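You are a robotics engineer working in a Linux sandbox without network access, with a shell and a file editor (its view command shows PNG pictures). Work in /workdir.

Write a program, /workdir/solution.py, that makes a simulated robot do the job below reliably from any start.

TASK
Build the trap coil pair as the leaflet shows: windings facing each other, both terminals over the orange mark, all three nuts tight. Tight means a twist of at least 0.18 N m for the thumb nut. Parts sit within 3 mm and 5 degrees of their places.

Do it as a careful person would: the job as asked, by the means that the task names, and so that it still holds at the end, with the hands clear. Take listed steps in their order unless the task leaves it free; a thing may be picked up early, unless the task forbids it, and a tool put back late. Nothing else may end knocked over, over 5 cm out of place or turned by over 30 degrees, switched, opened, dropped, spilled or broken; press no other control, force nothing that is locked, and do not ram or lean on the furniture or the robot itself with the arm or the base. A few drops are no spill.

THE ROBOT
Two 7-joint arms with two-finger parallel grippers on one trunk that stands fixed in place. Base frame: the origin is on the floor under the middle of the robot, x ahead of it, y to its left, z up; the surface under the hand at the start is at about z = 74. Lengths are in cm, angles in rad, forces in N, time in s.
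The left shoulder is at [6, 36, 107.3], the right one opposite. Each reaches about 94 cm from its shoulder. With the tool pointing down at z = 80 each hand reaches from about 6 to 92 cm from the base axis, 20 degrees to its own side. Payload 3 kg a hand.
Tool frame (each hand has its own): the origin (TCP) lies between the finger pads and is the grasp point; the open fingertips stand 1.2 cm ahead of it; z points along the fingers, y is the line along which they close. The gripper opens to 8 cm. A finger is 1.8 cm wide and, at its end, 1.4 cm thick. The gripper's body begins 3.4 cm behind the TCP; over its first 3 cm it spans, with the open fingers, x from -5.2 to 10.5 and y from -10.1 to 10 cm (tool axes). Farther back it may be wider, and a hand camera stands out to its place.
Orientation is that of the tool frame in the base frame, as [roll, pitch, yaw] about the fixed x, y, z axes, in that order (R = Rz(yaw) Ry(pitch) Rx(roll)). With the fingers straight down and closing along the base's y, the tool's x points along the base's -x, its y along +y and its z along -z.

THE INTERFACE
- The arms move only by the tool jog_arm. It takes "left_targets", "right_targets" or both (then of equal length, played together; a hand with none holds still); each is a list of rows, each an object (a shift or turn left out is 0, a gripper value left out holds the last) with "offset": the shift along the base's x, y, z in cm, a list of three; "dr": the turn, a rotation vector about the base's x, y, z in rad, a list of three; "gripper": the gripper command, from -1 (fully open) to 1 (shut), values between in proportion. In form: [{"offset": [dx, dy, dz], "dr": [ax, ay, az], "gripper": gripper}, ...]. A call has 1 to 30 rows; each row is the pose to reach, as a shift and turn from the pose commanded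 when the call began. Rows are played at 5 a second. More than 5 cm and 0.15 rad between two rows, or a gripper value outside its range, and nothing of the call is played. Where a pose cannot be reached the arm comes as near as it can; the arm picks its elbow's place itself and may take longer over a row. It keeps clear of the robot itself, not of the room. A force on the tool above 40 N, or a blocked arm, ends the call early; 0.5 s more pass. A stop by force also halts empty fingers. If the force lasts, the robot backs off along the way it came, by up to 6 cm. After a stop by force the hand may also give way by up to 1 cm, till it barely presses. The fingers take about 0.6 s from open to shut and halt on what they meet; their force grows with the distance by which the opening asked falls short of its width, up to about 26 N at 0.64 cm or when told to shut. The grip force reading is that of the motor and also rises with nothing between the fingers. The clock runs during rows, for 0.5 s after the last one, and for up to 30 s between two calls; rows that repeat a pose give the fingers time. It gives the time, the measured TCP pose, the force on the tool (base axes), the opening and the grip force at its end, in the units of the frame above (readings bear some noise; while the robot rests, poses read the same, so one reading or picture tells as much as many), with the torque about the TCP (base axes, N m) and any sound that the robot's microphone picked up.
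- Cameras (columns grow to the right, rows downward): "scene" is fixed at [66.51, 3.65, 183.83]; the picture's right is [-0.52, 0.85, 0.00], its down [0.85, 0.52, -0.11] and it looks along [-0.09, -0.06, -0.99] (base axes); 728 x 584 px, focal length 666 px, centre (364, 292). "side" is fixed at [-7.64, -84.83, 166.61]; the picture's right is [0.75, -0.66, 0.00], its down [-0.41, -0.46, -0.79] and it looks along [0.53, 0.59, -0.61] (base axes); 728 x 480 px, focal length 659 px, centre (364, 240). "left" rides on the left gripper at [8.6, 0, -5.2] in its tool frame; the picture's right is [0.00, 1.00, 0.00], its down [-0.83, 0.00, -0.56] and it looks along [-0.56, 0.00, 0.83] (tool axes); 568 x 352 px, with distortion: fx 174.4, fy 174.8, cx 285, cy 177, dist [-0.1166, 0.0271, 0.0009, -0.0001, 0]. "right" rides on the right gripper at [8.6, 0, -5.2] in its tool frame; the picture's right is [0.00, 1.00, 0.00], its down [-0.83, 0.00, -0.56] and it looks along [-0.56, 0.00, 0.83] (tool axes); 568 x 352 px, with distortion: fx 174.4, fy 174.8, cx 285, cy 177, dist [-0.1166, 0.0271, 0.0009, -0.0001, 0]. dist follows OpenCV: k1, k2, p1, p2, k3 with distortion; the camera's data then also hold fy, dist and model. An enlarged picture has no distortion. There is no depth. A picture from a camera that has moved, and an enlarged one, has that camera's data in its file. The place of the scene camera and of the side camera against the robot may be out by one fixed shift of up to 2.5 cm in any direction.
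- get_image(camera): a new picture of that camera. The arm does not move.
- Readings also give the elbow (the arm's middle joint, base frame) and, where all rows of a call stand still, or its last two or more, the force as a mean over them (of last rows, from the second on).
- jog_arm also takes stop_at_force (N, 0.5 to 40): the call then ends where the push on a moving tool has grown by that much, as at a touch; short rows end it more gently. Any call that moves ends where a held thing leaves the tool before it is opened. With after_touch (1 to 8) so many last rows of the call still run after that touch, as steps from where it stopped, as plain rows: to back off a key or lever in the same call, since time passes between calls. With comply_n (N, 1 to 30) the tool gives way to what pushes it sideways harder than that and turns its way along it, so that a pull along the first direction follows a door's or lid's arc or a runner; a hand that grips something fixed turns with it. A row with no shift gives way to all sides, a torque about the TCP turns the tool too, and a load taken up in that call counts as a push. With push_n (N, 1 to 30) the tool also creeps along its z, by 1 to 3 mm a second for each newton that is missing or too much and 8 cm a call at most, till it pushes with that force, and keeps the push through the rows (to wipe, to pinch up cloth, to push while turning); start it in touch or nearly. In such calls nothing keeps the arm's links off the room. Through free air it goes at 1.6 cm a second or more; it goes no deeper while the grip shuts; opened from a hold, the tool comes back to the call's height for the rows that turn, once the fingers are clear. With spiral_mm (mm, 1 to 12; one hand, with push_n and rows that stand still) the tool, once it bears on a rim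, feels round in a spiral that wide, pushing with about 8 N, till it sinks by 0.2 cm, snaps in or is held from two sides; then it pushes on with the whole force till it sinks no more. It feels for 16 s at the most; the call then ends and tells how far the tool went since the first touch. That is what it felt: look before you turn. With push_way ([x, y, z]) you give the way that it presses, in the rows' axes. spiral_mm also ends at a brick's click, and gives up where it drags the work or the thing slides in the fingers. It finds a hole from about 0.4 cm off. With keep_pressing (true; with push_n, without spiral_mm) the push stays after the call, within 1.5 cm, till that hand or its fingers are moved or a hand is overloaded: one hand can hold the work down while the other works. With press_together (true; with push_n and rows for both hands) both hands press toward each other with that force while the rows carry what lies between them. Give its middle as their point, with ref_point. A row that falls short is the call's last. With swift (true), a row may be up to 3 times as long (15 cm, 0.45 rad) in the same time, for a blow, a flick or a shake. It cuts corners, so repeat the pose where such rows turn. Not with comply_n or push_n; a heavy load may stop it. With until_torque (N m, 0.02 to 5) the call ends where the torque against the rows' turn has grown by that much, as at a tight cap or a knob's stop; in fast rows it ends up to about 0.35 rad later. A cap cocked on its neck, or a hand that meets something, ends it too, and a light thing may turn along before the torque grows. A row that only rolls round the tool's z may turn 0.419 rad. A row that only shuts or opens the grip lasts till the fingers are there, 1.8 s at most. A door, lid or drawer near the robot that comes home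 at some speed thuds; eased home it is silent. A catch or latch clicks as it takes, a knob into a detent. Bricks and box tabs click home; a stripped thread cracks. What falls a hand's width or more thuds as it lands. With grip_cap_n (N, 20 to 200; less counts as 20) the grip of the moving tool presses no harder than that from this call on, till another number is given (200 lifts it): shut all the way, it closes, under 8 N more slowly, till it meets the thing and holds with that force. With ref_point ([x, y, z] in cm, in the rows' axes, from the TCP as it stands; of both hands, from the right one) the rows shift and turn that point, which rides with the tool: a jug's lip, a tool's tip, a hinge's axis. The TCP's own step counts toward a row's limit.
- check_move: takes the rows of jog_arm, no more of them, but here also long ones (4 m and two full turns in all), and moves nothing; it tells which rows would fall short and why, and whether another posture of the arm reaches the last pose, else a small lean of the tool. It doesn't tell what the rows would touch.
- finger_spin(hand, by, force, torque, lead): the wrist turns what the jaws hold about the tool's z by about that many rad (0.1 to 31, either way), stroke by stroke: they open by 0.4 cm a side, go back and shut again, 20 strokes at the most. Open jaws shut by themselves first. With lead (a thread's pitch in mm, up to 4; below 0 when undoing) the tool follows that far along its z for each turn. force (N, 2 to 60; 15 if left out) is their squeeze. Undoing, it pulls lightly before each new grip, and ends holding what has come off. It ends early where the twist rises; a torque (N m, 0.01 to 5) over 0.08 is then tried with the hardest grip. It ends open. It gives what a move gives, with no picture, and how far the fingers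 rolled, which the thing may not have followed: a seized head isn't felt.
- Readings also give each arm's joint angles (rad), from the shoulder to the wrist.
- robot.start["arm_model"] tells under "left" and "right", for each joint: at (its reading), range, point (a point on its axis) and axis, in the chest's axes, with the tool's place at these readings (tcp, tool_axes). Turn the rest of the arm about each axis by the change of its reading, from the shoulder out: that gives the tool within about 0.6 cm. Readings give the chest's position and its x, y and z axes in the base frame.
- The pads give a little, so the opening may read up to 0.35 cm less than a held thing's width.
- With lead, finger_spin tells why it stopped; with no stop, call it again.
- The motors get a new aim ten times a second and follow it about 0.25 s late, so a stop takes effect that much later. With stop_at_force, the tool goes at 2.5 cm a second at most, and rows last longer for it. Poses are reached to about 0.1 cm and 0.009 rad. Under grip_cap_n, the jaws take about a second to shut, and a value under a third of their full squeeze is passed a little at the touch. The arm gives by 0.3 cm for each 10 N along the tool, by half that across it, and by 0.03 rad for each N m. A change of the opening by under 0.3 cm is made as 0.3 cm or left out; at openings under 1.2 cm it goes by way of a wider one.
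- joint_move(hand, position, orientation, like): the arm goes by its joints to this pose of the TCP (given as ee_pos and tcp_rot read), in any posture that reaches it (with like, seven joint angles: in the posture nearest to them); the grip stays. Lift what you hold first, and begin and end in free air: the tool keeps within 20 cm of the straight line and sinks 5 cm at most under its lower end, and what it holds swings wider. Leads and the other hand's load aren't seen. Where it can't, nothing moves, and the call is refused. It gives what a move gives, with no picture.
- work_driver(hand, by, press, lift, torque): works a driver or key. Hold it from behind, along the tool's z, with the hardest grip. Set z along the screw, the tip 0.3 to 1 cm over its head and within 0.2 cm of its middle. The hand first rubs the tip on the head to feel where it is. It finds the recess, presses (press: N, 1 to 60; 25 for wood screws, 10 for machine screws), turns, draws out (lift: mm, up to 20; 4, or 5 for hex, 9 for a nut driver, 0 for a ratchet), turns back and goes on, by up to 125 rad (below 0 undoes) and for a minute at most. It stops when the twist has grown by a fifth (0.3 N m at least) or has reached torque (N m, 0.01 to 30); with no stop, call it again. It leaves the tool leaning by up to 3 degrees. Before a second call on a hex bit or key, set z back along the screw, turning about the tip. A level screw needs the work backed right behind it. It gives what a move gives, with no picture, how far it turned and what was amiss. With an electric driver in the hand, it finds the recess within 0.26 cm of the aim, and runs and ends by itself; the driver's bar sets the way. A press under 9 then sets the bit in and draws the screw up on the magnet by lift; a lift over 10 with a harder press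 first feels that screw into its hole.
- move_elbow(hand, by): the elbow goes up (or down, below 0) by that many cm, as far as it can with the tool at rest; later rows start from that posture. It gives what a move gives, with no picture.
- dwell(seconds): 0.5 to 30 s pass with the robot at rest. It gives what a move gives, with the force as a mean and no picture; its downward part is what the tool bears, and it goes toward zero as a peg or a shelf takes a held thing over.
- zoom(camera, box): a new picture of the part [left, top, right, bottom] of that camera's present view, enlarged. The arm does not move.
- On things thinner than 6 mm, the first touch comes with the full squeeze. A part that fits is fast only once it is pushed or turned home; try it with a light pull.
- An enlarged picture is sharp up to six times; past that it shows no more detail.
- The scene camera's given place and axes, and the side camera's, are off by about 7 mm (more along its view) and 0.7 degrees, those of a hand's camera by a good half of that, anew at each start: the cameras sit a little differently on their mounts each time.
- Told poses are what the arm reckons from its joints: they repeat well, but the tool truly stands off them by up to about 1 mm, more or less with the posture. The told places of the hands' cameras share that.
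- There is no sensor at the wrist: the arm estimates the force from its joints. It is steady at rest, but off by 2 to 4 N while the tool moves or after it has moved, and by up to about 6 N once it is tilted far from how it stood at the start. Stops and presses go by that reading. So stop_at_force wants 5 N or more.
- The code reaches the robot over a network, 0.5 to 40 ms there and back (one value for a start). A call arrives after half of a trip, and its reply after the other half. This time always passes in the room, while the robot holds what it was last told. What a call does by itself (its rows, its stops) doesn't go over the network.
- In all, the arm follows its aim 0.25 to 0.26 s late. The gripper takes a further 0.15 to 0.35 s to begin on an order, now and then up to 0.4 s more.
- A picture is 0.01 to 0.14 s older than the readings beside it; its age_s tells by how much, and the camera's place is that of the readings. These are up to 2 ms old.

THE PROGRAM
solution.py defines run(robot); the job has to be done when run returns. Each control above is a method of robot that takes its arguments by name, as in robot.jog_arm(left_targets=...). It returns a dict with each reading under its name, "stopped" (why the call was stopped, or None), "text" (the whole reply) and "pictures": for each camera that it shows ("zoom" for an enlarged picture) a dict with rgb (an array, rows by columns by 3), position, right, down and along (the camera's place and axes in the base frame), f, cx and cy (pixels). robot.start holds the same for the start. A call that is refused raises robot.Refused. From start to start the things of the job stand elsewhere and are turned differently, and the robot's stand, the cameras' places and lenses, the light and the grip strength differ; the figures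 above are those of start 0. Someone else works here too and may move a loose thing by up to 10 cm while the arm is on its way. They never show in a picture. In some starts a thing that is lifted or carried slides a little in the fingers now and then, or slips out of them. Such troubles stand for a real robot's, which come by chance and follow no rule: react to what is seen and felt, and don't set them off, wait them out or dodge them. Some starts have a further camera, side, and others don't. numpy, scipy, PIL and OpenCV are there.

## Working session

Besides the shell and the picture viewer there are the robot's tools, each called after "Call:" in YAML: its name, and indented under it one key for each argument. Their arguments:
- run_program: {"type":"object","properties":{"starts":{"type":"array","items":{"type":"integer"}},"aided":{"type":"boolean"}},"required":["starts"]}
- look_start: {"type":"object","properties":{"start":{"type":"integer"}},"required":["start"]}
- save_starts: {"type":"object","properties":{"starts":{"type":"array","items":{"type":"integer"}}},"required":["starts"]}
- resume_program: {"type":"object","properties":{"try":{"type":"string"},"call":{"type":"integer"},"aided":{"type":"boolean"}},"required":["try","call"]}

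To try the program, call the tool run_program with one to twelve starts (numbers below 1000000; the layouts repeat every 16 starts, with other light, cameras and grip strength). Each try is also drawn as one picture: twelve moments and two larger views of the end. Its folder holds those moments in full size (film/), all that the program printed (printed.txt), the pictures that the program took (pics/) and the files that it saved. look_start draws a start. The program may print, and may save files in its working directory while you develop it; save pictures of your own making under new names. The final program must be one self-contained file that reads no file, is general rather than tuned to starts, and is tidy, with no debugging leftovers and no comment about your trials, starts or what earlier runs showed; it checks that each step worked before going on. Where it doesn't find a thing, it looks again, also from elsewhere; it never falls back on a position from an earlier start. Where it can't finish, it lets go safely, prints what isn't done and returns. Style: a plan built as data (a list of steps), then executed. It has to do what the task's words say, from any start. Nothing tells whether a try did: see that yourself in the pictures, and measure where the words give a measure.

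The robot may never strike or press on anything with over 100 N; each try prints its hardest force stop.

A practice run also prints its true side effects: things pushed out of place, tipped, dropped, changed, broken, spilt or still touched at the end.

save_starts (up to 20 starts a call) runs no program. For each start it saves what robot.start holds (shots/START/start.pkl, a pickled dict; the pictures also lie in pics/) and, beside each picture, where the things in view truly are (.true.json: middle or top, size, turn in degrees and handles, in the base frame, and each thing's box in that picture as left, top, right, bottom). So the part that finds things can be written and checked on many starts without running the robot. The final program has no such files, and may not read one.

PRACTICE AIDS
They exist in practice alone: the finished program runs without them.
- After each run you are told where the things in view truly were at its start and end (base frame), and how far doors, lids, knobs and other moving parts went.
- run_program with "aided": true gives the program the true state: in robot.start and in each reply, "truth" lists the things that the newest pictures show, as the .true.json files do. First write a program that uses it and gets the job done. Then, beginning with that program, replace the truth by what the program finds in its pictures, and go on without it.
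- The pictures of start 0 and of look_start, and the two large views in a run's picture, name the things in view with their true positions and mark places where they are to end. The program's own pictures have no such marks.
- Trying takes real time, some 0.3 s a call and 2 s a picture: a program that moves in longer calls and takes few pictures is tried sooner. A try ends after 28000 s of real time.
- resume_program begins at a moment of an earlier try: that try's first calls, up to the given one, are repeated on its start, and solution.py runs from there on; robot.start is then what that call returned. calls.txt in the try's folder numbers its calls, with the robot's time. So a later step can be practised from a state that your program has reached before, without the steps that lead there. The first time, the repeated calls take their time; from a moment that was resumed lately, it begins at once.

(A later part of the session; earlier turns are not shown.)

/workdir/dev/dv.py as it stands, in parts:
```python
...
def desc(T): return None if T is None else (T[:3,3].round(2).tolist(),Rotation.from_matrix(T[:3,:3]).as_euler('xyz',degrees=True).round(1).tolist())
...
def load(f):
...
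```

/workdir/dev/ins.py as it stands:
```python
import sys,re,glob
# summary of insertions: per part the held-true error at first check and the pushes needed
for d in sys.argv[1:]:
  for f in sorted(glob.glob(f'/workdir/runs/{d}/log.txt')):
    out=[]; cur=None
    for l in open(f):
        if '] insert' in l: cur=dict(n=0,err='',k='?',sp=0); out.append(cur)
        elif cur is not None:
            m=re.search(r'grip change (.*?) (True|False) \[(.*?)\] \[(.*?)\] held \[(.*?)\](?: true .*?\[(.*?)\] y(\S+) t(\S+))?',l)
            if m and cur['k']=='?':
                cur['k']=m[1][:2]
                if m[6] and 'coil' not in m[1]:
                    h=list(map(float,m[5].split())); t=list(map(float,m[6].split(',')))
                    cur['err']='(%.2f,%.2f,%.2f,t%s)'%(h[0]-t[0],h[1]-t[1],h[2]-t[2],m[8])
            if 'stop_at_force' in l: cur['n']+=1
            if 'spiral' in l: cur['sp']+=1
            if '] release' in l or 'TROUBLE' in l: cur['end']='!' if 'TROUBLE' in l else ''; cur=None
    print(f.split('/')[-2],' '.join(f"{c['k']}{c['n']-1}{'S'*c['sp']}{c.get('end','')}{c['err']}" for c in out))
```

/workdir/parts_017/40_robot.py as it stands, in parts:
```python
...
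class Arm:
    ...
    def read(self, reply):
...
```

```bash
cd /workdir && sed -n '255,320p' runs/017_start13/log.txt | cut -c1-230
```

```text
[537]  fit 100_measure_nut [69.83 -5.98 75.27] [31.5 90.   0. ] d[-0.06  0.55  0.  ] r[ -0.   -0.  -31.5] e0.29 c0.95 s1.00 m0.28 0.1s
[537]  fit 101_measure_nut [70.25 -6.4  75.4 ] [180.   0. 180.] d[-0.33  0.13  0.  ] r[0. 0. 0.] e0.36 c1.00 s1.00 m0.36 0.1s
[543]    r 12 {'stop_at_force': 12} [70.84, -6.71, 78.5] [3.14, 0.298, -0.262] F [-0.7, 1.7, 0.3] Tz 0.12 op 3.96    
[543]  fit 102_measure_nut [70.55 -6.49 74.  ] [0. 0. 0.] d[-0.02  0.01  0.  ] r[0. 0. 0.] e0.88 c0.98 s1.00 m0.87 0.0s
[548]    r 13 {'stop_at_force': 12} [70.82, -6.63, 75.58] [-3.135, 0.297, -0.259] F [-0.9, 0.0, 1.0] Tz 0.0 op 3.96    
[552]    r 2  [70.67, -6.54, 75.59] [3.14, 0.298, -0.261] F [-1.1, 0.8, 0.5] Tz 0.02 op 2.5    
[552]  fit 103_fit_in_hand_nut [70.56 -6.46 73.99] [  0.1   0.2 165. ] d[ 0.18 -0.12 -0.  ] r[-0.  -0.2  0. ] e0.91 c1.00 s0.96 m0.91 0.0s
[554] insert 
[558]    r 19  [68.56, -4.95, 87.54] [3.13, 0.232, -0.67] F [0.6, 0.7, 0.3] Tz 0.05 op 0.0 stopped in row 6 (right hand): the held thing left the tool; the commanded  ['heard: thud']  
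[558] SLIP nut tool [68.56 -4.95 87.54  0.13  0.19  5.61] since grip 5.6 from [70.67 -6.54 75.59] ['glide', '_gl2', 'move', 'travel', 'insert']
[560] SLIP now [53.0, -5.4, 84.0]y117.0t0 [62.1, -11.1, 84.0]y54.0t0 [69.6, -5.7, 74.7]y-176.0t0
[560] TROUBLE Trouble('the nut slipped out of the right hand') read < _rd2 < jog < glide < _gl2
[560] == making safe
[560] == put on nut 3
[565]  fit 104_search_nut [69.51 -5.74 74.  ] [0. 0. 0.] d[-0.19  0.16  0.  ] r[0. 0. 0.] e0.92 c1.00 s1.00 m0.92 0.1s
[565] best_move 2.7s cost 3.5 checks 168
[565] pick right nut [69.51 -5.74 74.  ] [0. 0. 0.] tool [69.63 -5.77 75.64  0.11  0.4   2.88]
[572]    r 2  [40.1, -52.21, 104.04] [-3.14, 0.002, -3.14] F [-0.2, 0.3, -1.1] Tz -0.05 op 4.0    
[576]  fit 105_measure_nut [69.53 -5.73 74.  ] [0. 0. 0.] d[0.02 0.01 0.  ] r[0. 0. 0.] e0.90 c0.99 s1.00 m0.89 0.1s
[576]  fit 106_measure_nut [69.48 -7.32 75.27] [-91.3  90.    0. ] d[ 0.66 -1.58  0.  ] r[-0.  -0.  91.3] e0.23 c0.69 s1.00 m0.19 0.1s
[576]  fit 107_measure_nut [69.66 -5.78 75.4 ] [180.   0. 180.] d[ 0.14 -0.04  0.  ] r[0. 0. 0.] e0.46 c1.00 s1.00 m0.46 0.1s
[582]    r 12 {'stop_at_force': 12} [69.75, -5.74, 78.46] [-3.142, -0.422, 2.876] F [-2.3, 0.6, -0.5] Tz 0.09 op 4.0    
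[582]  fit 108_measure_nut [69.52 -5.72 74.  ] [0. 0. 0.] d[-0.01  0.01  0.  ] r[0. 0. 0.] e0.86 c1.00 s0.99 m0.86 0.1s
[587]    r 13 {'stop_at_force': 12} [69.62, -5.71, 75.64] [-3.142, -0.422, 2.876] F [-0.1, 0.9, -0.5] Tz 0.21 op 4.0    
[591]    r 2  [69.58, -5.78, 75.65] [3.135, -0.417, 2.885] F [0.6, 0.2, -0.1] Tz 0.24 op 2.45    
[591]  fit 109_fit_in_hand_nut [69.68 -5.67 74.11] [ -0.1  -0.1 -14.9] d[0.18 0.1  0.15] r[0. 0. 0.] e0.14 c0.05 s0.95 m0.06 0.0s
[591] TROUBLE Trouble('the nut does not sit right in the right hand') pick < g < mount < act
[591] == making safe
[596] put_down 
[604]    r 15 {'stop_at_force': 10} [75.96, -21.97, 83.55] [3.138, -0.417, -1.573] F [0.5, -2.2, -1.8] Tz -0.09 op 0.0 stopped in row 6 (right hand): the held thing left the tool; the commanded    
[604] SLIP nut tool [ 75.96 -21.97  83.55  -0.42   0.     4.71] since grip 12.5 from [69.58 -5.78 75.65] ['glide', '_gl2', 'feel_down', 'put_down', 'g']
[606] SLIP now [53.0, -5.4, 84.0]y117.0t0 [62.1, -11.1, 84.0]y54.0t0 [75.9, -21.9, 74.7]y-75.0t0
[606] TROUBLE Trouble('the nut slipped out of the right hand') read < _rd2 < jog < glide < _gl2
[606] == making safe
[607]    r 2  [75.95, -21.97, 83.56] [3.14, -0.417, -1.573] F [1.3, -1.3, -1.8] Tz -0.1 op 3.6    
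[609] == put on nut 3
[613]  fit 110_search_nut [ 75.85 -21.86  74.  ] [0. 0. 0.] d[-0.15 -0.06  0.  ] r[0. 0. 0.] e0.91 c1.00 s1.00 m0.91 0.1s
[613] best_move 0.3s cost 0.3 checks 174
[613] pick right nut [ 75.85 -21.86  74.  ] [0. 0. 0.] tool [ 75.85 -21.86  75.38   0.     0.     4.45]
[616]    r 2  [40.0, -52.0, 103.97] [3.14, 0.002, -3.141] F [0.2, 0.4, -0.5] Tz 0.08 op 4.0    
[620]  fit 111_measure_nut [ 75.87 -21.87  74.  ] [0. 0. 0.] d[ 0.02 -0.    0.  ] r[0. 0. 0.] e0.87 c1.00 s1.00 m0.87 0.1s
[620]  fit 112_measure_nut [ 75.49 -22.62  75.27] [-63.6  90.    0. ] d[ 0.34 -0.75  0.  ] r[ 0.   0.  63.6] e0.29 c0.96 s1.00 m0.28 0.1s
[620]  fit 113_measure_nut [ 75.93 -21.63  75.4 ] [180.   0. 180.] d[0.07 0.24 0.  ] r[0. 0. 0.] e0.44 c1.00 s1.00 m0.44 0.1s
[626]    r 13 {'stop_at_force': 12} [75.95, -22.12, 78.24] [-3.14, -0.002, -1.834] F [-0.4, 0.3, -0.3] Tz 0.14 op 4.0    
[626]  fit 114_measure_nut [ 75.89 -21.86  74.  ] [0. 0. 0.] d[0.02 0.   0.  ] r[0. 0. 0.] e0.91 c1.00 s1.00 m0.91 0.1s
[631]    r 13 {'stop_at_force': 12} [75.91, -22.01, 75.35] [-3.14, -0.002, -1.834] F [0.5, -0.4, 0.3] Tz 0.01 op 4.0    
[635]    r 2  [75.94, -21.85, 75.42] [-3.138, -0.005, -1.834] F [-1.5, 0.2, -0.2] Tz -0.01 op 2.5    
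[635]  fit 115_fit_in_hand_nut [ 75.82 -21.75  73.97] [ 0.1  0.1 75.1] d[-0.08  0.01 -0.02] r[ 0.   0.1 -0. ] e0.92 c1.00 s0.96 m0.92 0.0s
[637] insert 
[642]  fit 116_measure_assembly [59.11 -5.55 74.  ] [ 0.   0.  88.2] d[-0.    0.01  0.  ] r[0.  0.  0.1] e0.72 c0.78 s0.99 m0.62 1.2s
[642]  fit 117_fit_in_hand_nut [62.35 -0.18 85.96] [ 0.7  0.2 58.5] d[ 0.    0.02 -0.  ] r[ 0.1  0.5 -0. ] e0.90 c0.78 s0.96 m0.78 0.0s
[642]   grip change nut True [-0.02  0.    0.  ] [-0.5  0.1  0. ] held [62.44 -0.2  86.68] true thumb nut [62.4, -0.3, 86.7] y-92.0 t1
[648]    r 5 {'stop_at_force': 10} [62.37, -0.27, 86.35] [-3.132, -0.005, -2.131] F [0.3, 0.3, 0.9] Tz 0.02 op 2.5    
[650]    r 9 {'stop_at_force': 7} [62.45, -0.34, 84.74] [-3.131, -0.005, -2.133] F [2.5, -0.1, -0.3] Tz 0.06 op 2.5 stopped in row 8 (right hand): the force on the tool changed by as much as    
[650] release 
[652]    r 2  [62.38, -0.29, 84.7] [-3.131, -0.005, -2.133] F [0.0, 0.5, -0.1] Tz -0.02 op 3.6    
[655]  fit 118_height_over_seat_assembly [59.07 -5.56 74.  ] [ 0.   0.  88.3] d[-0.04 -0.01  0.  ] r[0.  0.  0.1] e0.73 c0.83 s0.98 m0.66 1.1s
[655]  fit 119_height_over_seat_nut [62.34 -0.29 83.25] [ 0.  -0.1 88.3] d[ 0.01 -0.   -0.35] r[ 0.1  0.  -0. ] e0.92 c1.00 s0.86 m0.92 0.0s
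[655]   height nut -0.05 [52.9, -5.4, 84.0]y117.0t0 [62.1, -11.1, 84.0]y54.0t0 [62.4, -0.4, 84.0]y-92.0t0
[655] == tighten nut 1
[664]    r 2  [40.06, -52.06, 104.07] [-3.14, 0.002, -3.138] F [0.4, -0.4, -0.8] Tz -0.11 op 4.0    
[672]  fit 120_height_over_seat_assembly [59.07 -5.57 74.  ] [ 0.   0.  88.3] d[-0.03 -0.01  0.  ] r[0. 0. 0.] e0.69 c0.73 s0.97 m0.58 1.0s
[672]  fit 121_height_over_seat_nut [52.87 -5.37 83.28] [-0.2  0.1 88.3] d[-0.01  0.01  0.28] r[-0.1 -0.2  0. ] e0.87 c0.97 s0.86 m0.85 0.0s
[672]   height nut 0.58 [52.9, -5.4, 84.0]y117.0t0 [62.1, -11.1, 84.0]y54.0t0 [62.4, -0.4, 84.0]y-92.0t0
[676]    r 8 {'stop_at_force': 12} [53.04, -5.54, 84.73] [-3.136, 0.0, -0.03] F [-0.2, -0.4, -1.0] Tz 0.0 op 4.0    
[689]    r 0 {'hand': 'right', 'by': 3.490658503988659, 'force': 60, 'torque': 0.3, 'lead': 1.0} [53.08, -5.47, 84.68] [3.14, 0.002, 2.764] F [-1.0, 0.8, 0.0] Tz -0.18 op 3.91  ['fingers rolled: 3.491', 'strokes: 2'] [0.915, 0.415
```

```bash
cd /workdir && python3 dev/mont.py /tmp/m.png 3 0.8 runs/017_start13/dbg_108* runs/017_start13/dbg_109*.jpg runs/017_start13/dbg_103*.jpg 2>&1 | tail -3; ls runs/017_start13/dbg_10[389]*; cat dev/mont.py; cat dev/dv.py
```

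```text
    raise UnidentifiedImageError(msg)
PIL.UnidentifiedImageError: cannot identify image file 'runs/017_start13/dbg_108_measure_nut.pkl'
runs/017_start13/dbg_103_fit_in_hand_nut.jpg
runs/017_start13/dbg_103_fit_in_hand_nut.pkl
runs/017_start13/dbg_108_measure_nut.jpg
runs/017_start13/dbg_108_measure_nut.pkl
runs/017_start13/dbg_109_fit_in_hand_nut.jpg
runs/017_start13/dbg_109_fit_in_hand_nut.pkl
import sys,pickle
from PIL import Image, ImageDraw
def mont(ims,out,cols=3,scale=1.0,tags=None):
    ims=[Image.fromarray(i) if not isinstance(i,Image.Image) else i for i in ims]
    w=int(max(i.width for i in ims)*scale); h=int(max(i.height for i in ims)*scale)
    W=Image.new('RGB',(w*cols,h*((len(ims)+cols-1)//cols)))
    for k,i in enumerate(ims):
        i=i.convert('RGB').resize((int(i.width*scale),int(i.height*scale)),Image.LANCZOS)
        if tags: ImageDraw.Draw(i).text((3,3),str(tags[k]),fill=(255,255,0))
        W.paste(i,(k%cols*w,k//cols*h))
    W.save(out)
if __name__=='__main__':
    out,cols,scale=sys.argv[1],int(sys.argv[2]),float(sys.argv[3])
    mont([Image.open(f) for f in sys.argv[4:]],out,cols,scale,[f.split('/')[-1] for f in sys.argv[4:]])
import sys,glob,pickle,time,json,os; sys.path.insert(0,'/workdir/dev')
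for _f in sorted(glob.glob('/workdir/parts/*.py')): exec(compile(open(_f).read(),_f,'exec'),globals())
from mont import mont
np.set_printoptions(precision=3,suppress=True,linewidth=200)
def overlay(view,items,others=(),mag=1,crop=None):
    im=cv2.resize(view.rgb,None,fx=mag,fy=mag,interpolation=cv2.INTER_CUBIC) if mag!=1 else view.rgb.copy()
    allp=[]
    for shape,T in items:
        if T is None: continue
        p,w=view.contour(shape,T,others,4)
        if not len(p): continue
        W=apply(T,p); slack=max(1,.04*view.pixels_per_cm(apply(T,shape.middle)))
        n,o,s=view.edge_offsets(W,w@T[:3,:3].T,slack+.5); uv=view.project(W); allp.append(uv)
        for q,ok in zip((uv+.5)*mag-.5,(s>0)&(abs(o)<slack)):
            cv2.circle(im,tuple(np.round(q*16).astype(int).tolist()),12,(0,255,255) if ok else (255,0,0),-1,cv2.LINE_AA,4)
    if crop and allp:
        uv=np.vstack(allp)*mag; c=(uv.min(0)+uv.max(0))/2
        im=cv2.getRectSubPix(im,crop,tuple(c.tolist()))
    return im
def desc(T): return None if T is None else (T[:3,3].round(2).tolist(),Rotation.from_matrix(T[:3,:3]).as_euler('xyz',degrees=True).round(1).tolist())
def fdesc(f): return f'{desc(f.pose)} e{f.edges:.2f} c{f.colour:.2f} n{f.seen}'

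def load(f):
    d=pickle.load(open(f,'rb')); 
    hand=[(fingers_at(round(10*d['opening'])),d['tool']),(PALM,d['tool'])] if d['tool'] is not None else []
    v=View(d['pic'],d['mount'],d['mat'],hand)
    K={k.name:k for k in KINDS}
    asm=Shape(BASE,*((K[n].shape,S) for n,S in d['seated']))
    def sh(n): return FIXTURES if n=='fixtures' else asm if n=='assembly' else K[n.replace('_',' ')].shape
    d['shape']=sh(d['name']); d['oth']=[(sh(n),P) for n,P in d['others']]
    return v,d
```

```bash
cd /workdir && python3 dev/mont.py /tmp/m.png 3 0.8 runs/017_start13/dbg_108*.jpg runs/017_start13/dbg_109*.jpg runs/017_start13/dbg_103*.jpg
```

```text
(no output)
```

View /tmp/m.png

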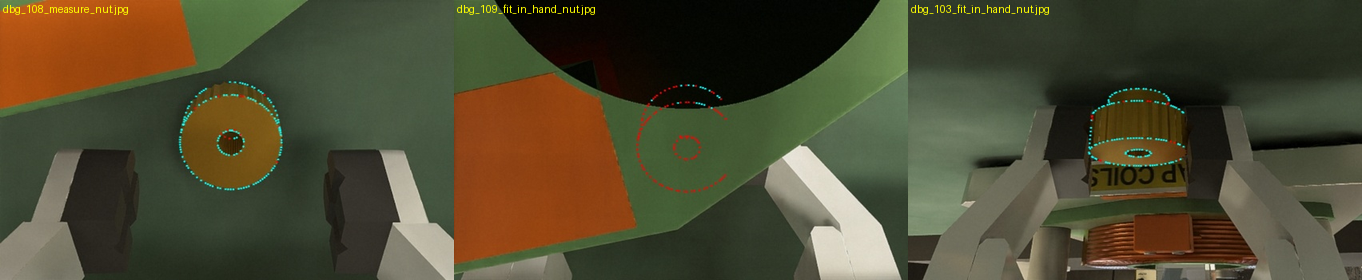

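```bash
cd /workdir && grep -h "" /dev/null; for f in runs/01[2-7]*/log.txt; do grep -H "SLIP" $f | cut -c1-200; done; grep -l "left the tool" runs/*/calls.txt runs/*/log.txt runs/*/printed.txt 2>/dev/null
```

```text
runs/013_start0/log.txt:[500] SLIP nut tool [ 62.03 -15.32  87.59   0.33  -0.11   4.41] since grip 6.8 from [ 81.26 -29.91  75.65] ['glide', '_gl2', 'move', 'travel', 'insert']
runs/013_start0/log.txt:[502] SLIP now [62.2, -4.1, 84.0]y33.0t0 [65.1, -17.8, 74.7]y-75.0t0 [54.1, 3.0, 84.0]y151.0t0
runs/013_start13/log.txt:[460] SLIP nut tool [76.62 -2.37 85.25  0.12 -0.12  3.93] since grip 3.7 from [76.63 -2.39 75.59] ['glide', '_gl2', 'move', 'travel', 'insert']
runs/013_start13/log.txt:[462] SLIP now [53.0, -5.4, 84.0]y133.0t0 [76.7, -2.3, 74.7]y0.0t0 [70.6, -6.5, 74.7]y165.0t0
runs/013_start13/log.txt:[492] SLIP nut tool [71.4  -5.39 87.56  0.12 -0.13  3.92] since grip 5.4 from [76.7  -2.19 75.58] ['glide', '_gl2', 'move', 'travel', 'insert']
runs/013_start13/log.txt:[494] SLIP now [53.0, -5.4, 84.0]y133.0t0 [74.3, -3.6, 74.7]y0.0t0 [70.6, -6.5, 74.7]y165.0t0
runs/013_start2/log.txt:[419] SLIP nut tool [ 68.75 -21.23  86.43   0.     0.     4.45] since grip 3.7 from [ 68.75 -21.21  75.43] ['glide', '_gl2', 'move', 'travel', 'insert']
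runs/013_start2/log.txt:[421] SLIP now [67.0, -15.9, 74.7]y-175.0t0 [66.4, 4.8, 74.7]y-159.0t0 [64.7, -21.6, 74.7]y170.0t180
runs/017_start0/log.txt:[338] SLIP spacer tool [64.51 10.62 91.8   0.    0.01  1.84] since grip 5.1 from [67.39 14.81 80.62] ['glide', '_gl2', 'move', 'travel', 'insert']
runs/017_start0/log.txt:[340] SLIP now [62.1, -4.0, 79.1]y-122.0t0 [54.1, 3.0, 79.1]y-130.0t0 [66.5, 13.7, 77.9]y-59.0t2
runs/017_start1/log.txt:[149] SLIP cell tool [ 80.45 -24.96  90.94   0.07  -0.17   3.55] since grip 3.6 from [ 80.43 -25.    79.18] ['glide', '_gl2', 'move', 'travel', 'insert']
runs/017_start1/log.txt:[151] SLIP now [76.5, -29.7, 75.4]y151.0t94
runs/017_start13/log.txt:[153] SLIP cell tool [54.83  8.72 81.68 -0.1  -0.14  2.48] since grip 1.6 from [54.87  8.75 79.18] ['glide', '_gl2', 'move', 'pick', 'g']
runs/017_start13/log.txt:[155] SLIP now [54.7, 8.9, 76.8]y-38.0t0
runs/017_start13/log.txt:[558] SLIP nut tool [68.56 -4.95 87.54  0.13  0.19  5.61] since grip 5.6 from [70.67 -6.54 75.59] ['glide', '_gl2', 'move', 'travel', 'insert']
runs/017_start13/log.txt:[560] SLIP now [53.0, -5.4, 84.0]y117.0t0 [62.1, -11.1, 84.0]y54.0t0 [69.6, -5.7, 74.7]y-176.0t0
runs/017_start13/log.txt:[604] SLIP nut tool [ 75.96 -21.97  83.55  -0.42   0.     4.71] since grip 12.5 from [69.58 -5.78 75.65] ['glide', '_gl2', 'feel_down', 'put_down', 'g']
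runs/017_start13/log.txt:[606] SLIP now [53.0, -5.4, 84.0]y117.0t0 [62.1, -11.1, 84.0]y54.0t0 [75.9, -21.9, 74.7]y-75.0t0
runs/010_start1/log.txt
runs/012_start0/log.txt
runs/012_start2/log.txt
runs/013_start0/log.txt
runs/013_start13/log.txt
runs/013_start2/log.txt
runs/017_start0/log.txt
runs/017_start1/log.txt
runs/017_start13/log.txt
runs/006_start0/printed.txt
```

```bash
cd /workdir && grep -h "finger_spin\|'by'" runs/017_start3/log.txt | cut -c1-330 | head -30; python3 dev/ins.py '017*'
```

```text
[559]    l 0 {'hand': 'left', 'by': 3.490658503988659, 'force': 60, 'torque': 0.3, 'lead': 1.0} [54.82, -1.2, 84.63] [-3.14, -0.001, -0.051] F [-0.2, -0.3, 1.0] Tz -0.03 op 3.92  ['fingers rolled: 3.491', 'strokes: 2'] [-0.014, 0.656, 0.7, 1.946, -0.611, 0.761, -2.15] [48.5, -9.8, 84.0]y-95.0t0 [54.8, -1.1, 83.9]y4.0t0 [59.1, -1
[577]    l 0 {'hand': 'left', 'by': 3.490658503988659, 'force': 60, 'torque': 0.3, 'lead': 1.0} [54.82, -1.17, 84.68] [3.14, -0.004, -0.052] F [0.8, 0.5, 1.4] Tz -0.05 op 3.86  ['fingers rolled: 3.491', 'strokes: 2'] [-0.01, 0.651, 0.693, 1.95, -0.6, 0.752, -2.157] [48.5, -9.8, 84.0]y-95.0t0 [54.8, -1.1, 83.9]y164.0t0 [59.1, -11
[594]    l 0 {'hand': 'left', 'by': 3.490658503988659, 'force': 60, 'torque': 0.3, 'lead': 1.0} [54.83, -1.18, 84.55] [-3.14, 0.0, -0.047] F [0.6, 1.0, 2.2] Tz -0.02 op 3.92  ['fingers rolled: 3.491', 'strokes: 2'] [-0.002, 0.651, 0.684, 1.946, -0.593, 0.756, -2.157] [48.5, -9.8, 84.0]y-95.0t0 [54.8, -1.1, 83.8]y-36.0t0 [59.1, -
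[612]    l 0 {'hand': 'left', 'by': 3.490658503988659, 'force': 60, 'torque': 0.3, 'lead': 1.0} [54.79, -1.15, 84.56] [-3.141, 0.0, -0.054] F [-1.2, 0.2, 2.0] Tz 0.0 op 3.92  ['fingers rolled: 3.491', 'strokes: 2'] [0.002, 0.649, 0.681, 1.948, -0.59, 0.752, -2.168] [48.5, -9.8, 84.0]y-95.0t0 [54.8, -1.1, 83.8]y124.0t0 [59.1, -10
[628]    l 0 {'hand': 'left', 'by': 3.490658503988659, 'force': 60, 'torque': 0.3, 'lead': 1.0} [54.81, -1.18, 84.51] [-3.14, 0.007, -0.047] F [0.2, -0.3, 0.9] Tz 0.14 op 3.86  ['fingers rolled: 3.491', 'strokes: 2'] [0.005, 0.651, 0.677, 1.943, -0.581, 0.759, -2.168] [48.5, -9.8, 84.0]y-95.0t0 [54.8, -1.1, 83.7]y-76.0t0 [59.1, 
[647]    l 0 {'hand': 'left', 'by': 3.490658503988659, 'force': 60, 'torque': 0.3, 'lead': 1.0} [54.78, -1.12, 84.34] [-3.14, 0.002, -0.052] F [1.4, -1.0, 1.3] Tz -0.1 op 3.92  ['fingers rolled: 3.491', 'strokes: 2'] [0.007, 0.651, 0.674, 1.946, -0.59, 0.75, -2.166] [48.5, -9.8, 84.0]y-95.0t0 [54.8, -1.1, 83.7]y83.0t0 [59.2, -10
[663]    l 0 {'hand': 'left', 'by': 3.490658503988659, 'force': 60, 'torque': 0.3, 'lead': 1.0} [54.82, -1.13, 84.38] [-3.138, 0.005, -0.054] F [-1.2, 0.1, 2.0] Tz -0.04 op 3.92  ['fingers rolled: 3.491', 'strokes: 2'] [0.009, 0.653, 0.672, 1.943, -0.585, 0.757, -2.171] [48.5, -9.8, 84.0]y-94.0t0 [54.8, -1.1, 83.6]y-116.0t0 [59.
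[682]    l 0 {'hand': 'left', 'by': 3.490658503988659, 'force': 60, 'torque': 0.3, 'lead': 1.0} [54.85, -1.13, 84.37] [-3.142, 0.004, -0.051] F [0.7, -0.4, 1.4] Tz 0.07 op 3.86  ['fingers rolled: 3.491', 'strokes: 2'] [0.007, 0.651, 0.672, 1.944, -0.583, 0.75, -2.169] [48.5, -9.8, 84.0]y-94.0t0 [54.8, -1.1, 83.5]y43.0t0 [59.2, -
[701]    l 0 {'hand': 'left', 'by': 3.490658503988659, 'force': 60, 'torque': 0.3, 'lead': 1.0} [54.83, -1.13, 84.23] [-3.14, -0.007, -0.054] F [0.3, 0.6, 1.9] Tz -0.02 op 3.92  ['fingers rolled: 3.491', 'strokes: 2'] [0.012, 0.649, 0.667, 1.95, -0.595, 0.74, -2.162] [48.5, -9.8, 84.0]y-94.0t0 [54.8, -1.1, 83.5]y-156.0t0 [59.2, 
[720]    l 0 {'hand': 'left', 'by': 3.490658503988659, 'force': 60, 'torque': 0.3, 'lead': 1.0} [54.8, -1.12, 84.18] [3.141, 0.007, -0.049] F [-0.5, -0.6, 4.2] Tz 0.04 op 3.89  ['fingers rolled: 3.491', 'strokes: 2'] [0.009, 0.656, 0.672, 1.944, -0.583, 0.75, -2.169] [48.5, -9.8, 84.0]y-94.0t0 [54.8, -1.1, 83.4]y5.0t0 [59.2, -10
[750]    l 0 {'hand': 'left', 'by': 3.490658503988659, 'force': 60, 'torque': 0.3, 'lead': 1.0} [54.72, -1.12, 84.16] [-3.14, 0.002, 0.555] F [-1.0, 1.1, 1.9] Tz 0.01 op 3.92  ['fingers rolled: 3.491', 'strokes: 3'] [0.105, 0.611, 0.565, 1.958, -0.489, 0.714, -1.62] [48.5, -9.8, 84.0]y-94.0t0 [54.8, -1.1, 83.4]y-174.0t0 [59.2, -
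[766]    l 0 {'hand': 'left', 'by': 3.490658503988659, 'force': 60, 'torque': 0.3, 'lead': 1.0} [54.73, -1.11, 84.12] [-3.141, 0.005, -0.049] F [1.4, -2.0, 2.5] Tz 0.13 op 3.89  ['fingers rolled: 3.491', 'strokes: 2'] [0.007, 0.654, 0.672, 1.948, -0.586, 0.747, -2.166] [48.5, -9.8, 84.0]y-94.0t0 [54.8, -1.1, 83.4]y-174.0t0 [59.2
[787]    l 0 {'hand': 'left', 'by': 3.490658503988659, 'force': 60, 'torque': 0.3, 'lead': 1.0} [54.72, -1.14, 84.13] [-3.141, 0.004, -0.051] F [-0.4, -1.8, 2.4] Tz -0.15 op 3.89  ['fingers rolled: 3.491', 'strokes: 2'] [0.009, 0.654, 0.67, 1.948, -0.586, 0.747, -2.166] [48.5, -9.8, 84.0]y-94.0t0 [54.8, -1.1, 83.4]y-175.0t0 [59.
[814]    l 0 {'hand': 'left', 'by': 3.490658503988659, 'force': 60, 'torque': 0.27, 'lead': 1.0} [54.69, -1.08, 84.09] [-3.14, 0.0, -0.035] F [0.3, -0.8, 1.8] Tz 0.0 op 3.92  ['fingers rolled: 3.491', 'strokes: 2'] [-0.005, 0.66, 0.684, 1.95, -0.607, 0.749, -2.136] [48.5, -9.8, 84.0]y-94.0t0 [54.8, -1.0, 83.4]y-175.0t0 [59.2, -1
[849]    l 0 {'hand': 'left', 'by': 3.490658503988659, 'force': 60, 'torque': 0.27, 'lead': 1.0} [54.75, -1.12, 84.07] [3.138, -0.002, 2.4] F [-0.2, -0.2, 1.0] Tz -0.02 op 3.86 the twist at the wrist rose to the torque asked for ['fingers rolled: 1.065', 'strokes: 4'] [0.415, 0.538, 0.239, 1.974, -0.208, 0.654, 0.047] [48.5, -9.
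[891]    r 0 {'hand': 'right', 'by': 3.490658503988659, 'force': 60, 'torque': 0.3, 'lead': 1.0} [48.48, -9.75, 84.68] [3.138, 0.002, 2.725] F [-0.2, -3.1, 0.5] Tz 0.1 op 3.94  ['fingers rolled: 3.491', 'strokes: 2'] [0.831, 0.271, -0.26, 2.402, 0.152, 0.478, 0.862] [48.5, -9.8, 83.9]y66.0t0 [54.8, -1.0, 83.4]y-176.0t0 [59.2, -1
[909]    r 0 {'hand': 'right', 'by': 3.490658503988659, 'force': 60, 'torque': 0.3, 'lead': 1.0} [48.48, -9.74, 84.61] [-3.141, 0.004, 2.717] F [-0.2, 0.0, 0.7] Tz -0.04 op 3.86  ['fingers rolled: 3.491', 'strokes: 2'] [0.642, 0.264, -0.082, 2.403, 0.04, 0.473, 0.949] [48.5, -9.8, 83.9]y-131.0t0 [54.8, -1.0, 83.4]y-176.0t0 [59.2
[928]    r 0 {'hand': 'right', 'by': 3.490658503988659, 'force': 60, 'torque': 0.3, 'lead': 1.0} [48.58, -9.77, 84.57] [-3.14, -0.001, 2.721] F [-0.9, 0.2, 0.0] Tz -0.01 op 3.89  ['fingers rolled: 3.491', 'strokes: 2'] [0.536, 0.265, 0.016, 2.4, -0.007, 0.478, 0.979] [48.5, -9.8, 83.8]y28.0t0 [54.8, -1.0, 83.4]y-175.0t0 [59.2, -
[947]    r 0 {'hand': 'right', 'by': 3.490658503988659, 'force': 60, 'torque': 0.3, 'lead': 1.0} [48.51, -9.8, 84.51] [3.14, -0.007, 2.719] F [0.0, -2.2, 0.7] Tz 0.03 op 3.92  ['fingers rolled: 3.491', 'strokes: 2'] [0.513, 0.267, 0.037, 2.398, -0.005, 0.478, 0.976] [48.5, -9.8, 83.8]y-172.0t0 [54.8, -1.1, 83.4]y-175.0t0 [59.2, 
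[965]    r 0 {'hand': 'right', 'by': 3.490658503988659, 'force': 60, 'torque': 0.3, 'lead': 1.0} [48.5, -9.79, 84.5] [-3.14, 0.003, 2.721] F [-1.2, 0.7, -0.1] Tz 0.1 op 3.86  ['fingers rolled: 3.491', 'strokes: 2'] [0.506, 0.267, 0.044, 2.402, -0.035, 0.471, 1.0] [48.5, -9.8, 83.7]y-11.0t0 [54.8, -1.1, 83.4]y-175.0t0 [59.2, -10.
[982]    r 0 {'hand': 'right', 'by': 3.490658503988659, 'force': 60, 'torque': 0.3, 'lead': 1.0} [48.38, -9.73, 84.41] [3.138, 0.007, 2.728] F [1.4, -1.0, 1.3] Tz -0.01 op 3.89  ['fingers rolled: 3.491', 'strokes: 2'] [0.499, 0.265, 0.052, 2.409, -0.038, 0.461, 0.997] [48.5, -9.8, 83.7]y149.0t0 [54.8, -1.1, 83.4]y-175.0t0 [59.2,
[1000]    r 0 {'hand': 'right', 'by': 3.490658503988659, 'force': 60, 'torque': 0.3, 'lead': 1.0} [48.45, -9.76, 84.35] [-3.14, 0.002, 2.718] F [-1.2, -1.2, -0.3] Tz 0.13 op 3.92  ['fingers rolled: 3.491', 'strokes: 2'] [0.492, 0.271, 0.058, 2.402, -0.038, 0.471, 1.005] [48.5, -9.8, 83.6]y-52.0t0 [54.8, -1.1, 83.4]y-175.0t0 [59.
[1016]    r 0 {'hand': 'right', 'by': 3.490658503988659, 'force': 60, 'torque': 0.3, 'lead': 1.0} [48.46, -9.77, 84.3] [-3.138, -0.003, 2.717] F [1.8, -0.9, 0.9] Tz 0.09 op 3.86  ['fingers rolled: 3.491', 'strokes: 2'] [0.485, 0.272, 0.065, 2.4, -0.037, 0.475, 1.002] [48.5, -9.8, 83.5]y109.0t0 [54.8, -1.1, 83.4]y-175.0t0 [59.2, 
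[1035]    r 0 {'hand': 'right', 'by': 3.490658503988659, 'force': 60, 'torque': 0.3, 'lead': 1.0} [48.53, -9.81, 84.27] [-3.138, -0.004, 2.728] F [0.5, -0.8, 0.1] Tz 0.02 op 3.89  ['fingers rolled: 3.491', 'strokes: 2'] [0.476, 0.274, 0.07, 2.396, -0.038, 0.476, 0.993] [48.5, -9.8, 83.5]y-91.0t0 [54.8, -1.1, 83.4]y-175.0t0 [59.2
[1051]    r 0 {'hand': 'right', 'by': 3.490658503988659, 'force': 60, 'torque': 0.3, 'lead': 1.0} [48.47, -9.81, 84.22] [-3.141, -0.003, 2.721] F [0.3, 0.8, -0.6] Tz -0.06 op 3.92  ['fingers rolled: 3.491', 'strokes: 2'] [0.473, 0.274, 0.075, 2.4, -0.038, 0.471, 0.998] [48.5, -9.8, 83.4]y69.0t0 [54.7, -1.1, 83.4]y-175.0t0 [59.2,
[1080]    r 0 {'hand': 'right', 'by': 3.490658503988659, 'force': 60, 'torque': 0.3, 'lead': 1.0} [48.5, -9.83, 84.19] [-3.141, -0.007, -3.004] F [-0.5, -1.2, -0.2] Tz 0.07 op 3.92  ['fingers rolled: 3.491', 'strokes: 3'] [0.372, 0.279, 0.168, 2.396, -0.096, 0.478, 0.482] [48.5, -9.8, 83.4]y-109.0t0 [54.7, -1.1, 83.4]y-175.0t0 [
[1100]    r 0 {'hand': 'right', 'by': 3.490658503988659, 'force': 60, 'torque': 0.3, 'lead': 1.0} [48.42, -9.81, 84.14] [-3.141, 0.003, 2.721] F [-1.0, -0.6, -0.3] Tz 0.04 op 3.94  ['fingers rolled: 3.491', 'strokes: 2'] [0.473, 0.274, 0.075, 2.405, -0.051, 0.463, 1.012] [48.5, -9.8, 83.4]y-110.0t0 [54.7, -1.1, 83.4]y-175.0t0 [5
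[1122]    r 0 {'hand': 'right', 'by': 3.490658503988659, 'force': 60, 'torque': 0.3, 'lead': 1.0} [48.49, -9.84, 84.14] [-3.136, -0.002, 2.719] F [0.8, -2.6, -1.5] Tz 0.06 op 3.92  ['fingers rolled: 3.491', 'strokes: 2'] [0.466, 0.276, 0.08, 2.398, -0.051, 0.475, 1.011] [48.5, -9.8, 83.4]y-110.0t0 [54.7, -1.1, 83.4]y-175.0t0 [59
[1149]    r 0 {'hand': 'right', 'by': 3.490658503988659, 'force': 60, 'torque': 0.3, 'lead': 1.0} [48.46, -9.75, 84.13] [3.136, -0.007, 2.659] F [0.6, -0.3, 0.2] Tz 0.03 op 3.92  ['fingers rolled: 3.491', 'strokes: 3'] [0.475, 0.276, 0.073, 2.402, -0.024, 0.463, 1.049] [48.5, -9.8, 83.4]y-111.0t0 [54.7, -1.1, 83.4]y-175.0t0 [59.
[1179]    r 0 {'hand': 'right', 'by': 3.490658503988659, 'force': 60, 'torque': 0.27, 'lead': 1.0} [48.58, -9.86, 84.18] [3.142, -0.002, -0.143] F [0.8, -0.3, 1.2] Tz 0.11 op 3.86 the twist at the wrist rose to the torque asked for ['fingers rolled: 0.035', 'strokes: 2'] [0.054, 0.311, 0.463, 2.393, -0.298, 0.487, -2.234] [48.5,
017_start0 lo2 ce1(-0.07,-0.03,-0.04,t0) sp3S(0.00,0.13,0.46,t1) sp2(0.01,-0.05,0.02,t0) ?-1! sp2(-0.01,-0.05,-0.01,t0) up1 nu1(-0.12,0.41,0.07,t0) nu1(-0.06,0.37,-0.03,t0) nu2(0.01,0.27,-0.06,t1)
017_start1 lo3 ?-1! ce1(0.03,0.04,-0.02,t1) sp3(-0.06,0.06,0.06,t0) sp2(0.00,0.05,0.01,t1) sp2(-0.06,-0.02,-0.05,t0) up1 nu1(-0.09,0.13,-0.06,t1) nu1(-0.02,-0.05,-0.06,t0) nu2(0.12,0.04,-0.08,t2)
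017_start13 lo3 ce1(-0.05,0.01,0.04,t0) sp3S(-0.08,-0.10,0.03,t0) sp2(-0.03,-0.05,0.09,t1) sp3(-0.03,-0.16,-0.05,t0) up3 nu1(0.03,0.22,-0.08,t1) nu1(0.04,0.10,-0.06,t1) ?-1! nu1(0.04,0.10,-0.02,t1)
017_start2 lo2 ce1(0.06,-0.10,-0.08,t0) sp2(0.05,-0.02,0.00,t1) sp3(0.16,0.00,0.00,t0) sp2(0.00,-0.19,-0.02,t1) up2 nu3S(0.00,-0.24,-0.05,t0) nu1(-0.03,-0.14,-0.01,t0) nu2(-0.01,-0.07,-0.02,t0)
017_start3 lo2 ce3S(0.17,0.26,-0.04,t1) sp2(-0.11,0.05,-0.06,t1) sp2(-0.08,0.14,0.02,t0) sp2(-0.24,0.00,0.01,t0) up3S nu3S(0.16,0.19,-0.04,t1) nu1(0.26,0.10,0.04,t0) nu1(0.22,0.07,-0.05,t1)
017_start5 lo2 ce3S!(0.07,0.16,-0.06,t1) ce1(0.19,0.22,-0.02,t1) sp2(-0.05,0.07,0.01,t1) sp2(-0.10,0.06,-0.01,t1) sp2(-0.09,0.01,-0.03,t0) up3S nu3S!(0.10,0.19,-0.06,t1) nu1(0.29,0.06,-0.08,t1) nu1(0.16,0.02,0.00,t0) nu1(0.15,0.14,0.00,t0)
```

```bash
cd /workdir && cat > /tmp/a.py <<'E'
exec(open('/workdir/dev/dv.py').read())
for n in ('102_measure_nut','103_fit_in_hand_nut'):
    v,d=load(f'runs/017_start13/dbg_{n}.pkl')
    print(n,desc(d['tool']),desc(d['T']),desc(d['fit'][0]),[ (t['name'],t.get('centre')) for t in d['truth'] if 'nut' in t['name']], d['pic'].get('age_s'))
E
python3 /tmp/a.py; grep -h "fit_in_hand_nut" runs/017*/log.txt | cut -c1-150 | head -50; grep -h -B1 -A1 "left the tool" runs/010_start1/log.txt runs/012_start[02]/log.txt | cut -c1-200
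```

```text
102_measure_nut ([70.66, -6.54, 78.51], [179.8, 17.1, -15.0]) ([70.57, -6.5, 74.0], [0.0, 0.0, 0.0]) ([70.55, -6.49, 74.0], [0.0, 0.0, 0.0]) [('thumb nut', [53.0, -5.4, 84.0]), ('thumb nut', [62.1, -11.1, 84.0]), ('thumb nut', [70.6, -6.5, 74.7])] 0.136
103_fit_in_hand_nut ([70.51, -6.37, 75.59], [179.8, 17.1, -15.0]) ([70.38, -6.34, 74.0], [0.1, -0.0, 165.0]) ([70.56, -6.46, 73.99], [0.1, 0.2, 165.0]) [('thumb nut', [53.0, -5.4, 84.0]), ('thumb nut', [62.1, -11.1, 84.0]), ('thumb nut', [70.7, -6.5, 74.7])] 0.109
[461]  fit 089_fit_in_hand_nut [ 81.16 -29.74  74.03] [-0.3  0.1 60. ] d[-0.13  0.05 -0.02] r[-0.2 -0.2 -0. ] e0.87 c0.88 s0.96 m0.81 0.0s
[471]  fit 091_fit_in_hand_nut [61.89 -3.89 85.95] [ -0.7   0.1 123.5] d[ 0.04 -0.   -0.01] r[ 0.1 -0.2  0. ] e0.88 c0.88 s0.96 m0.82 0.0s
[512]  fit 098_fit_in_hand_nut [ 64.94 -28.83  73.99] [ 0. -0. 75.] d[-0.13 -0.04 -0.02] r[ 0.1 -0.  -0. ] e0.89 c1.00 s0.96 m0.89 0.0s
[520]  fit 100_fit_in_hand_nut [53.93  3.19 85.95] [ 0.  -0.3 93.6] d[ 0.    0.01 -0.01] r[-0.   0.1  0. ] e0.85 c1.00 s0.96 m0.85 0.1s
[561]  fit 107_fit_in_hand_nut [68.86 -9.97 74.  ] [-0.1 -0.  15. ] d[0.   0.14 0.  ] r[-0.1 -0.1  0. ] e0.90 c1.00 s0.96 m0.90 0.0s
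[568]  fit 109_fit_in_hand_nut [51.77 -7.2  85.94] [-0.1 -0.9 93.8] d[ 0.01  0.04 -0.02] r[ 1.  -0.1  0. ] e0.88 c1.00 s0.96 m0.88 0.1s
[578]  fit 110_fit_in_hand_nut [51.84 -7.17 84.14] [-1.   4.  94.3] d[ 0.01 -0.08  0.02] r[-3.9 -0.8 -0. ] e0.82 c1.00 s0.96 m0.82 0.0s
[565]  fit 103_fit_in_hand_nut [85.93 -9.89 73.98] [  -0.     0.2 -165. ] d[ 0.06 -0.04  0.02] r[-0.  -0.1  0. ] e0.88 c1.00 s0.96 m0.88 0.0s
[572]  fit 105_fit_in_hand_nut [77.65 -7.16 85.96] [  0.1   2.6 146. ] d[ 0.01 -0.03 -0.02] r[-1.3 -1.8  0. ] e0.79 c0.99 s0.96 m0.79 0.0s
[616]  fit 112_fit_in_hand_nut [71.97  5.75 74.01] [  0.1   0.2 -75. ] d[0.04 0.02 0.03] r[ 0.1  0.  -0. ] e0.87 c1.00 s0.96 m0.87 0.1s
[623]  fit 114_fit_in_hand_nut [67.46 -3.7  86.07] [ 0.1  1.  -4.2] d[ 0.01 -0.02 -0.02] r[-0.1  0.8 -0. ] e0.87 c1.00 s0.96 m0.87 0.0s
[664]  fit 121_fit_in_hand_nut [55.47 -9.74 73.99] [-0.1  0.2 45. ] d[-0.04  0.04  0.02] r[-0.2  0.   0. ] e0.86 c1.00 s0.96 m0.86 0.0s
[670]  fit 123_fit_in_hand_nut [ 69.57 -14.12  86.03] [-0.4  0.5 41.1] d[ 0.02  0.01 -0.01] r[-0.3 -0.   0. ] e0.85 c1.00 s0.96 m0.85 0.0s
[679]  fit 124_fit_in_hand_nut [ 69.58 -14.08  84.12] [-0.7  1.  41.1] d[-0.01 -0.02  0.01] r[-1.1  0.4 -0. ] e0.82 c1.00 s0.96 m0.82 0.0s
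[449]  fit 085_fit_in_hand_nut [ 78.56 -27.88  73.94] [-0.   0.1 75.1] d[-0.07  0.01 -0.04] r[-0.  -0.1  0. ] e0.87 c1.00 s0.96 m0.87 0.1s
[457]  fit 087_fit_in_hand_nut [52.87 -5.17 85.88] [-0.6 -0.8 73.2] d[ 0.02  0.05 -0.03] r[ 0.8 -0.7  0. ] e0.86 c1.00 s0.96 m0.86 0.1s
[500]  fit 094_fit_in_hand_nut [76.64 -2.22 73.97] [-0.2 -0.1 45. ] d[ 0.01  0.11 -0.05] r[-0.  -0.2 -0. ] e0.90 c1.00 s0.96 m0.90 0.0s
[507]  fit 096_fit_in_hand_nut [ 61.95 -10.86  86.  ] [ -0.4   0.4 103.1] d[ 0.   -0.01  0.01] r[-0.1 -0.3  0. ] e0.85 c1.00 s0.96 m0.85 0.0s
[552]  fit 103_fit_in_hand_nut [70.56 -6.46 73.99] [  0.1   0.2 165. ] d[ 0.18 -0.12 -0.  ] r[-0.  -0.2  0. ] e0.91 c1.00 s0.96 m0.91 0.0s
[591]  fit 109_fit_in_hand_nut [69.68 -5.67 74.11] [ -0.1  -0.1 -14.9] d[0.18 0.1  0.15] r[0. 0. 0.] e0.14 c0.05 s0.95 m0.06 0.0s
[635]  fit 115_fit_in_hand_nut [ 75.82 -21.75  73.97] [ 0.1  0.1 75.1] d[-0.08  0.01 -0.02] r[ 0.   0.1 -0. ] e0.92 c1.00 s0.96 m0.92 0.0s
[642]  fit 117_fit_in_hand_nut [62.35 -0.18 85.96] [ 0.7  0.2 58.5] d[ 0.    0.02 -0.  ] r[ 0.1  0.5 -0. ] e0.90 c0.78 s0.96 m0.78 0.0s
[391]  fit 078_fit_in_hand_nut [ 68.82 -21.25  73.98] [-0.   0.2 75. ] d[0.1  0.16 0.01] r[-0.2  0.   0. ] e0.86 c1.00 s0.96 m0.86 0.0s
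[398]  fit 080_fit_in_hand_nut [60.97 -5.18 86.06] [-0.1  1.1 86.4] d[-0.    0.01 -0.02] r[-0.8  0.1  0. ] e0.83 c1.00 s0.96 m0.83 0.0s
[405]  fit 081_fit_in_hand_nut [60.91 -5.2  84.1 ] [ 0.1 -1.3 86.4] d[-0.01  0.07 -0.02] r[ 1.8 -0.1 -0. ] e0.85 c1.00 s0.96 m0.85 0.0s
[406]  fit 082_fit_in_hand_nut [60.9  -5.17 84.08] [ 0.2 -0.8 86.4] d[ 0.    0.01 -0.  ] r[-0.6  0.1 -0. ] e0.87 c1.00 s0.96 m0.87 0.0s
[441]  fit 089_fit_in_hand_nut [ 67.03 -15.92  73.95] [ -0.1  -0.  105. ] d[-0.02  0.22 -0.04] r[ 0.1 -0.1 -0. ] e0.83 c1.00 s0.96 m0.83 0.0s
[448]  fit 091_fit_in_hand_nut [51.96  0.78 85.86] [  0.1  -0.9 101.4] d[-0.    0.05 -0.04] r[ 0.5  0.1 -0. ] e0.86 c1.00 s0.96 m0.86 0.0s
[487]  fit 098_fit_in_hand_nut [66.46  4.71 73.96] [-0.1  0.1 -0. ] d[ 0.05 -0.03 -0.06] r[-0.1  0.1  0. ] e0.92 c1.00 s0.96 m0.92 0.0s
[496]  fit 100_fit_in_hand_nut [ 51.3  -10.11  85.92] [ -0.3  -0.5 116.4] d[-0.01  0.04 -0.03] r[0.4 0.1 0. ] e0.83 c1.00 s0.96 m0.83 0.0s
[504]  fit 101_fit_in_hand_nut [ 51.35 -10.2   84.25] [ -0.3  -0.4 116.9] d[0.   0.02 0.03] r[ 0.6  0.2 -0. ] e0.83 c1.00 s0.96 m0.83 0.0s
[408]  fit 079_fit_in_hand_nut [72.34 -4.41 74.01] [ 0.1  0.2 29.9] d[-0.06  0.14  0.01] r[-0.   0.2 -0. ] e0.89 c0.99 s0.95 m0.89 0.0s
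[416]  fit 081_fit_in_hand_nut [54.85 -1.11 85.97] [ -0.2   0.9 128.6] d[ 0.    0.   -0.01] r[-0.5 -0.6  0. ] e0.89 c1.00 s0.95 m0.89 0.0s
[426]  fit 082_fit_in_hand_nut [54.94 -1.06 84.18] [ -0.3  -0.4 127.6] d[-0.01  0.01 -0.01] r[ 0.3 -0.2  0. ] e0.86 c0.98 s0.95 m0.85 0.0s
[427]  fit 083_fit_in_hand_nut [54.92 -1.05 84.16] [ -0.2  -0.3 127.5] d[-0.01  0.01 -0.01] r[ 0.3 -0.2 -0. ] e0.84 c0.99 s0.95 m0.84 0.0s
[463]  fit 090_fit_in_hand_nut [ 67.77 -24.07  73.97] [-0.  -0.1 30. ] d[-0.06  0.15 -0.03] r[-0.  -0.1  0. ] e0.85 c1.00 s0.95 m0.85 0.0s
[470]  fit 092_fit_in_hand_nut [48.52 -9.74 86.02] [-0.2  0.3 68.6] d[0. 0. 0.] r[-0.6  0.   0. ] e0.87 c0.90 s0.95 m0.81 0.1s
[509]  fit 099_fit_in_hand_nut [ 39.   -26.85  74.  ] [ 0.1  0.1 74.9] d[-0.18 -0.03 -0.  ] r[-0.1 -0.   0. ] e0.89 c1.00 s0.95 m0.89 0.0s
[517]  fit 101_fit_in_hand_nut [ 59.04 -11.06  85.94] [ 0.3  1.8 38.6] d[-0.01 -0.   -0.01] r[-0.9  1.3  0. ] e0.89 c1.00 s0.95 m0.89 0.1s
[488]  fit 099_fit_in_hand_nut [ 77.41 -34.63  73.96] [ 0.  -0.1 75. ] d[-0.09  0.09 -0.01] r[ 0.1  0.  -0. ] e0.87 c1.00 s0.96 m0.87 0.1s
[497]  fit 101_fit_in_hand_nut [65.49 -3.1  85.93] [ -0.6  -0.3 118.4] d[-0.    0.02 -0.02] r[ 0.3 -0.5 -0. ] e0.89 c1.00 s0.96 m0.89 0.0s
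[504]  fit 102_fit_in_hand_nut [65.55 -2.93 84.1 ] [ -0.   -0.9 118.9] d[-0.03  0.03 -0.01] r[0.9 0.4 0. ] e0.83 c1.00 s0.96 m0.83 0.0s
[506]  fit 103_fit_in_hand_nut [65.53 -2.91 84.08] [  0.2  -1.6 118.9] d[-0.02  0.02  0.  ] r[0.6 0.5 0. ] e0.82 c0.99 s0.96 m0.81 0.0s
[571]  fit 127_fit_in_hand_nut [ 80.18 -22.73  73.98] [-0.1  0.1 29.9] d[-0.03  0.14  0.02] r[-0.1  0.1 -0. ] e0.89 c1.00 s0.96 m0.89 0.0s
[578]  fit 129_fit_in_hand_nut [65.29 -3.14 85.94] [ 0.2  0.2 59.3] d[ 0.02  0.02 -0.02] r[-0.   0.2 -0.1] e0.85 c0.74 s0.96 m0.71 0.1s
[641]  fit 145_fit_in_hand_nut [ 77.98 -21.72  73.98] [  0.1   0.3 120. ] d[-0.14  0.03 -0.02] r[-0.2 -0.   0. ] e0.90 c0.99 s0.96 m0.90 0.0s
[648]  fit 147_fit_in_hand_nut [ 65.2  -13.82  85.88] [-0.   0.3 59.8] d[-0.01  0.03 -0.  ] r[-0.2  0.2 -0. ] e0.83 c0.96 s0.96 m0.81 0.0s
[687]  fit 156_fit_in_hand_nut [ 49.37 -22.75  73.93] [ 0.  -0.2 75. ] d[-0.09  0.15 -0.04] r[ 0.3 -0.1 -0. ] e0.93 c0.95 s0.96 m0.90 0.0s
[695]  fit 158_fit_in_hand_nut [74.4  -8.49 85.97] [ -0.3   0.  104.6] d[-0.    0.01  0.  ] r[-0.3 -0.4  0. ] e0.86 c1.00 s0.96 m0.86 0.0s
[125] insert 
[126]    r 7  [80.35, -25.0, 86.11] [-3.14, 0.178, -2.712] F [2.4, -0.4, 0.3] op 0.0 stopped in row 3 (right hand): the held thing left the tool; the commanded pose is now the measured one 
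[126] TROUBLE Trouble('the cell slipped out of the right hand') read < jog < glide < move < travel
--
[128] insert 
[130]    l 7  [43.2, 0.08, 87.85] [3.141, 0.169, 2.505] F [0.5, -0.2, -0.9] op 0.97 stopped in row 4 (left hand): the held thing left the tool; the commanded pose is now the measured one 
[130] TROUBLE Trouble('the cell slipped out of the left hand') read < jog < glide < move < travel
--
[137] insert 
[138]    l 7  [38.91, -8.64, 86.15] [3.14, 0.175, 1.067] F [-0.3, -1.2, 0.8] op 1.05 stopped in row 3 (left hand): the held thing left the tool; the commanded pose is now the measured one 
[138] TROUBLE Trouble('the cell slipped out of the left hand') read < jog < glide < move < travel
```

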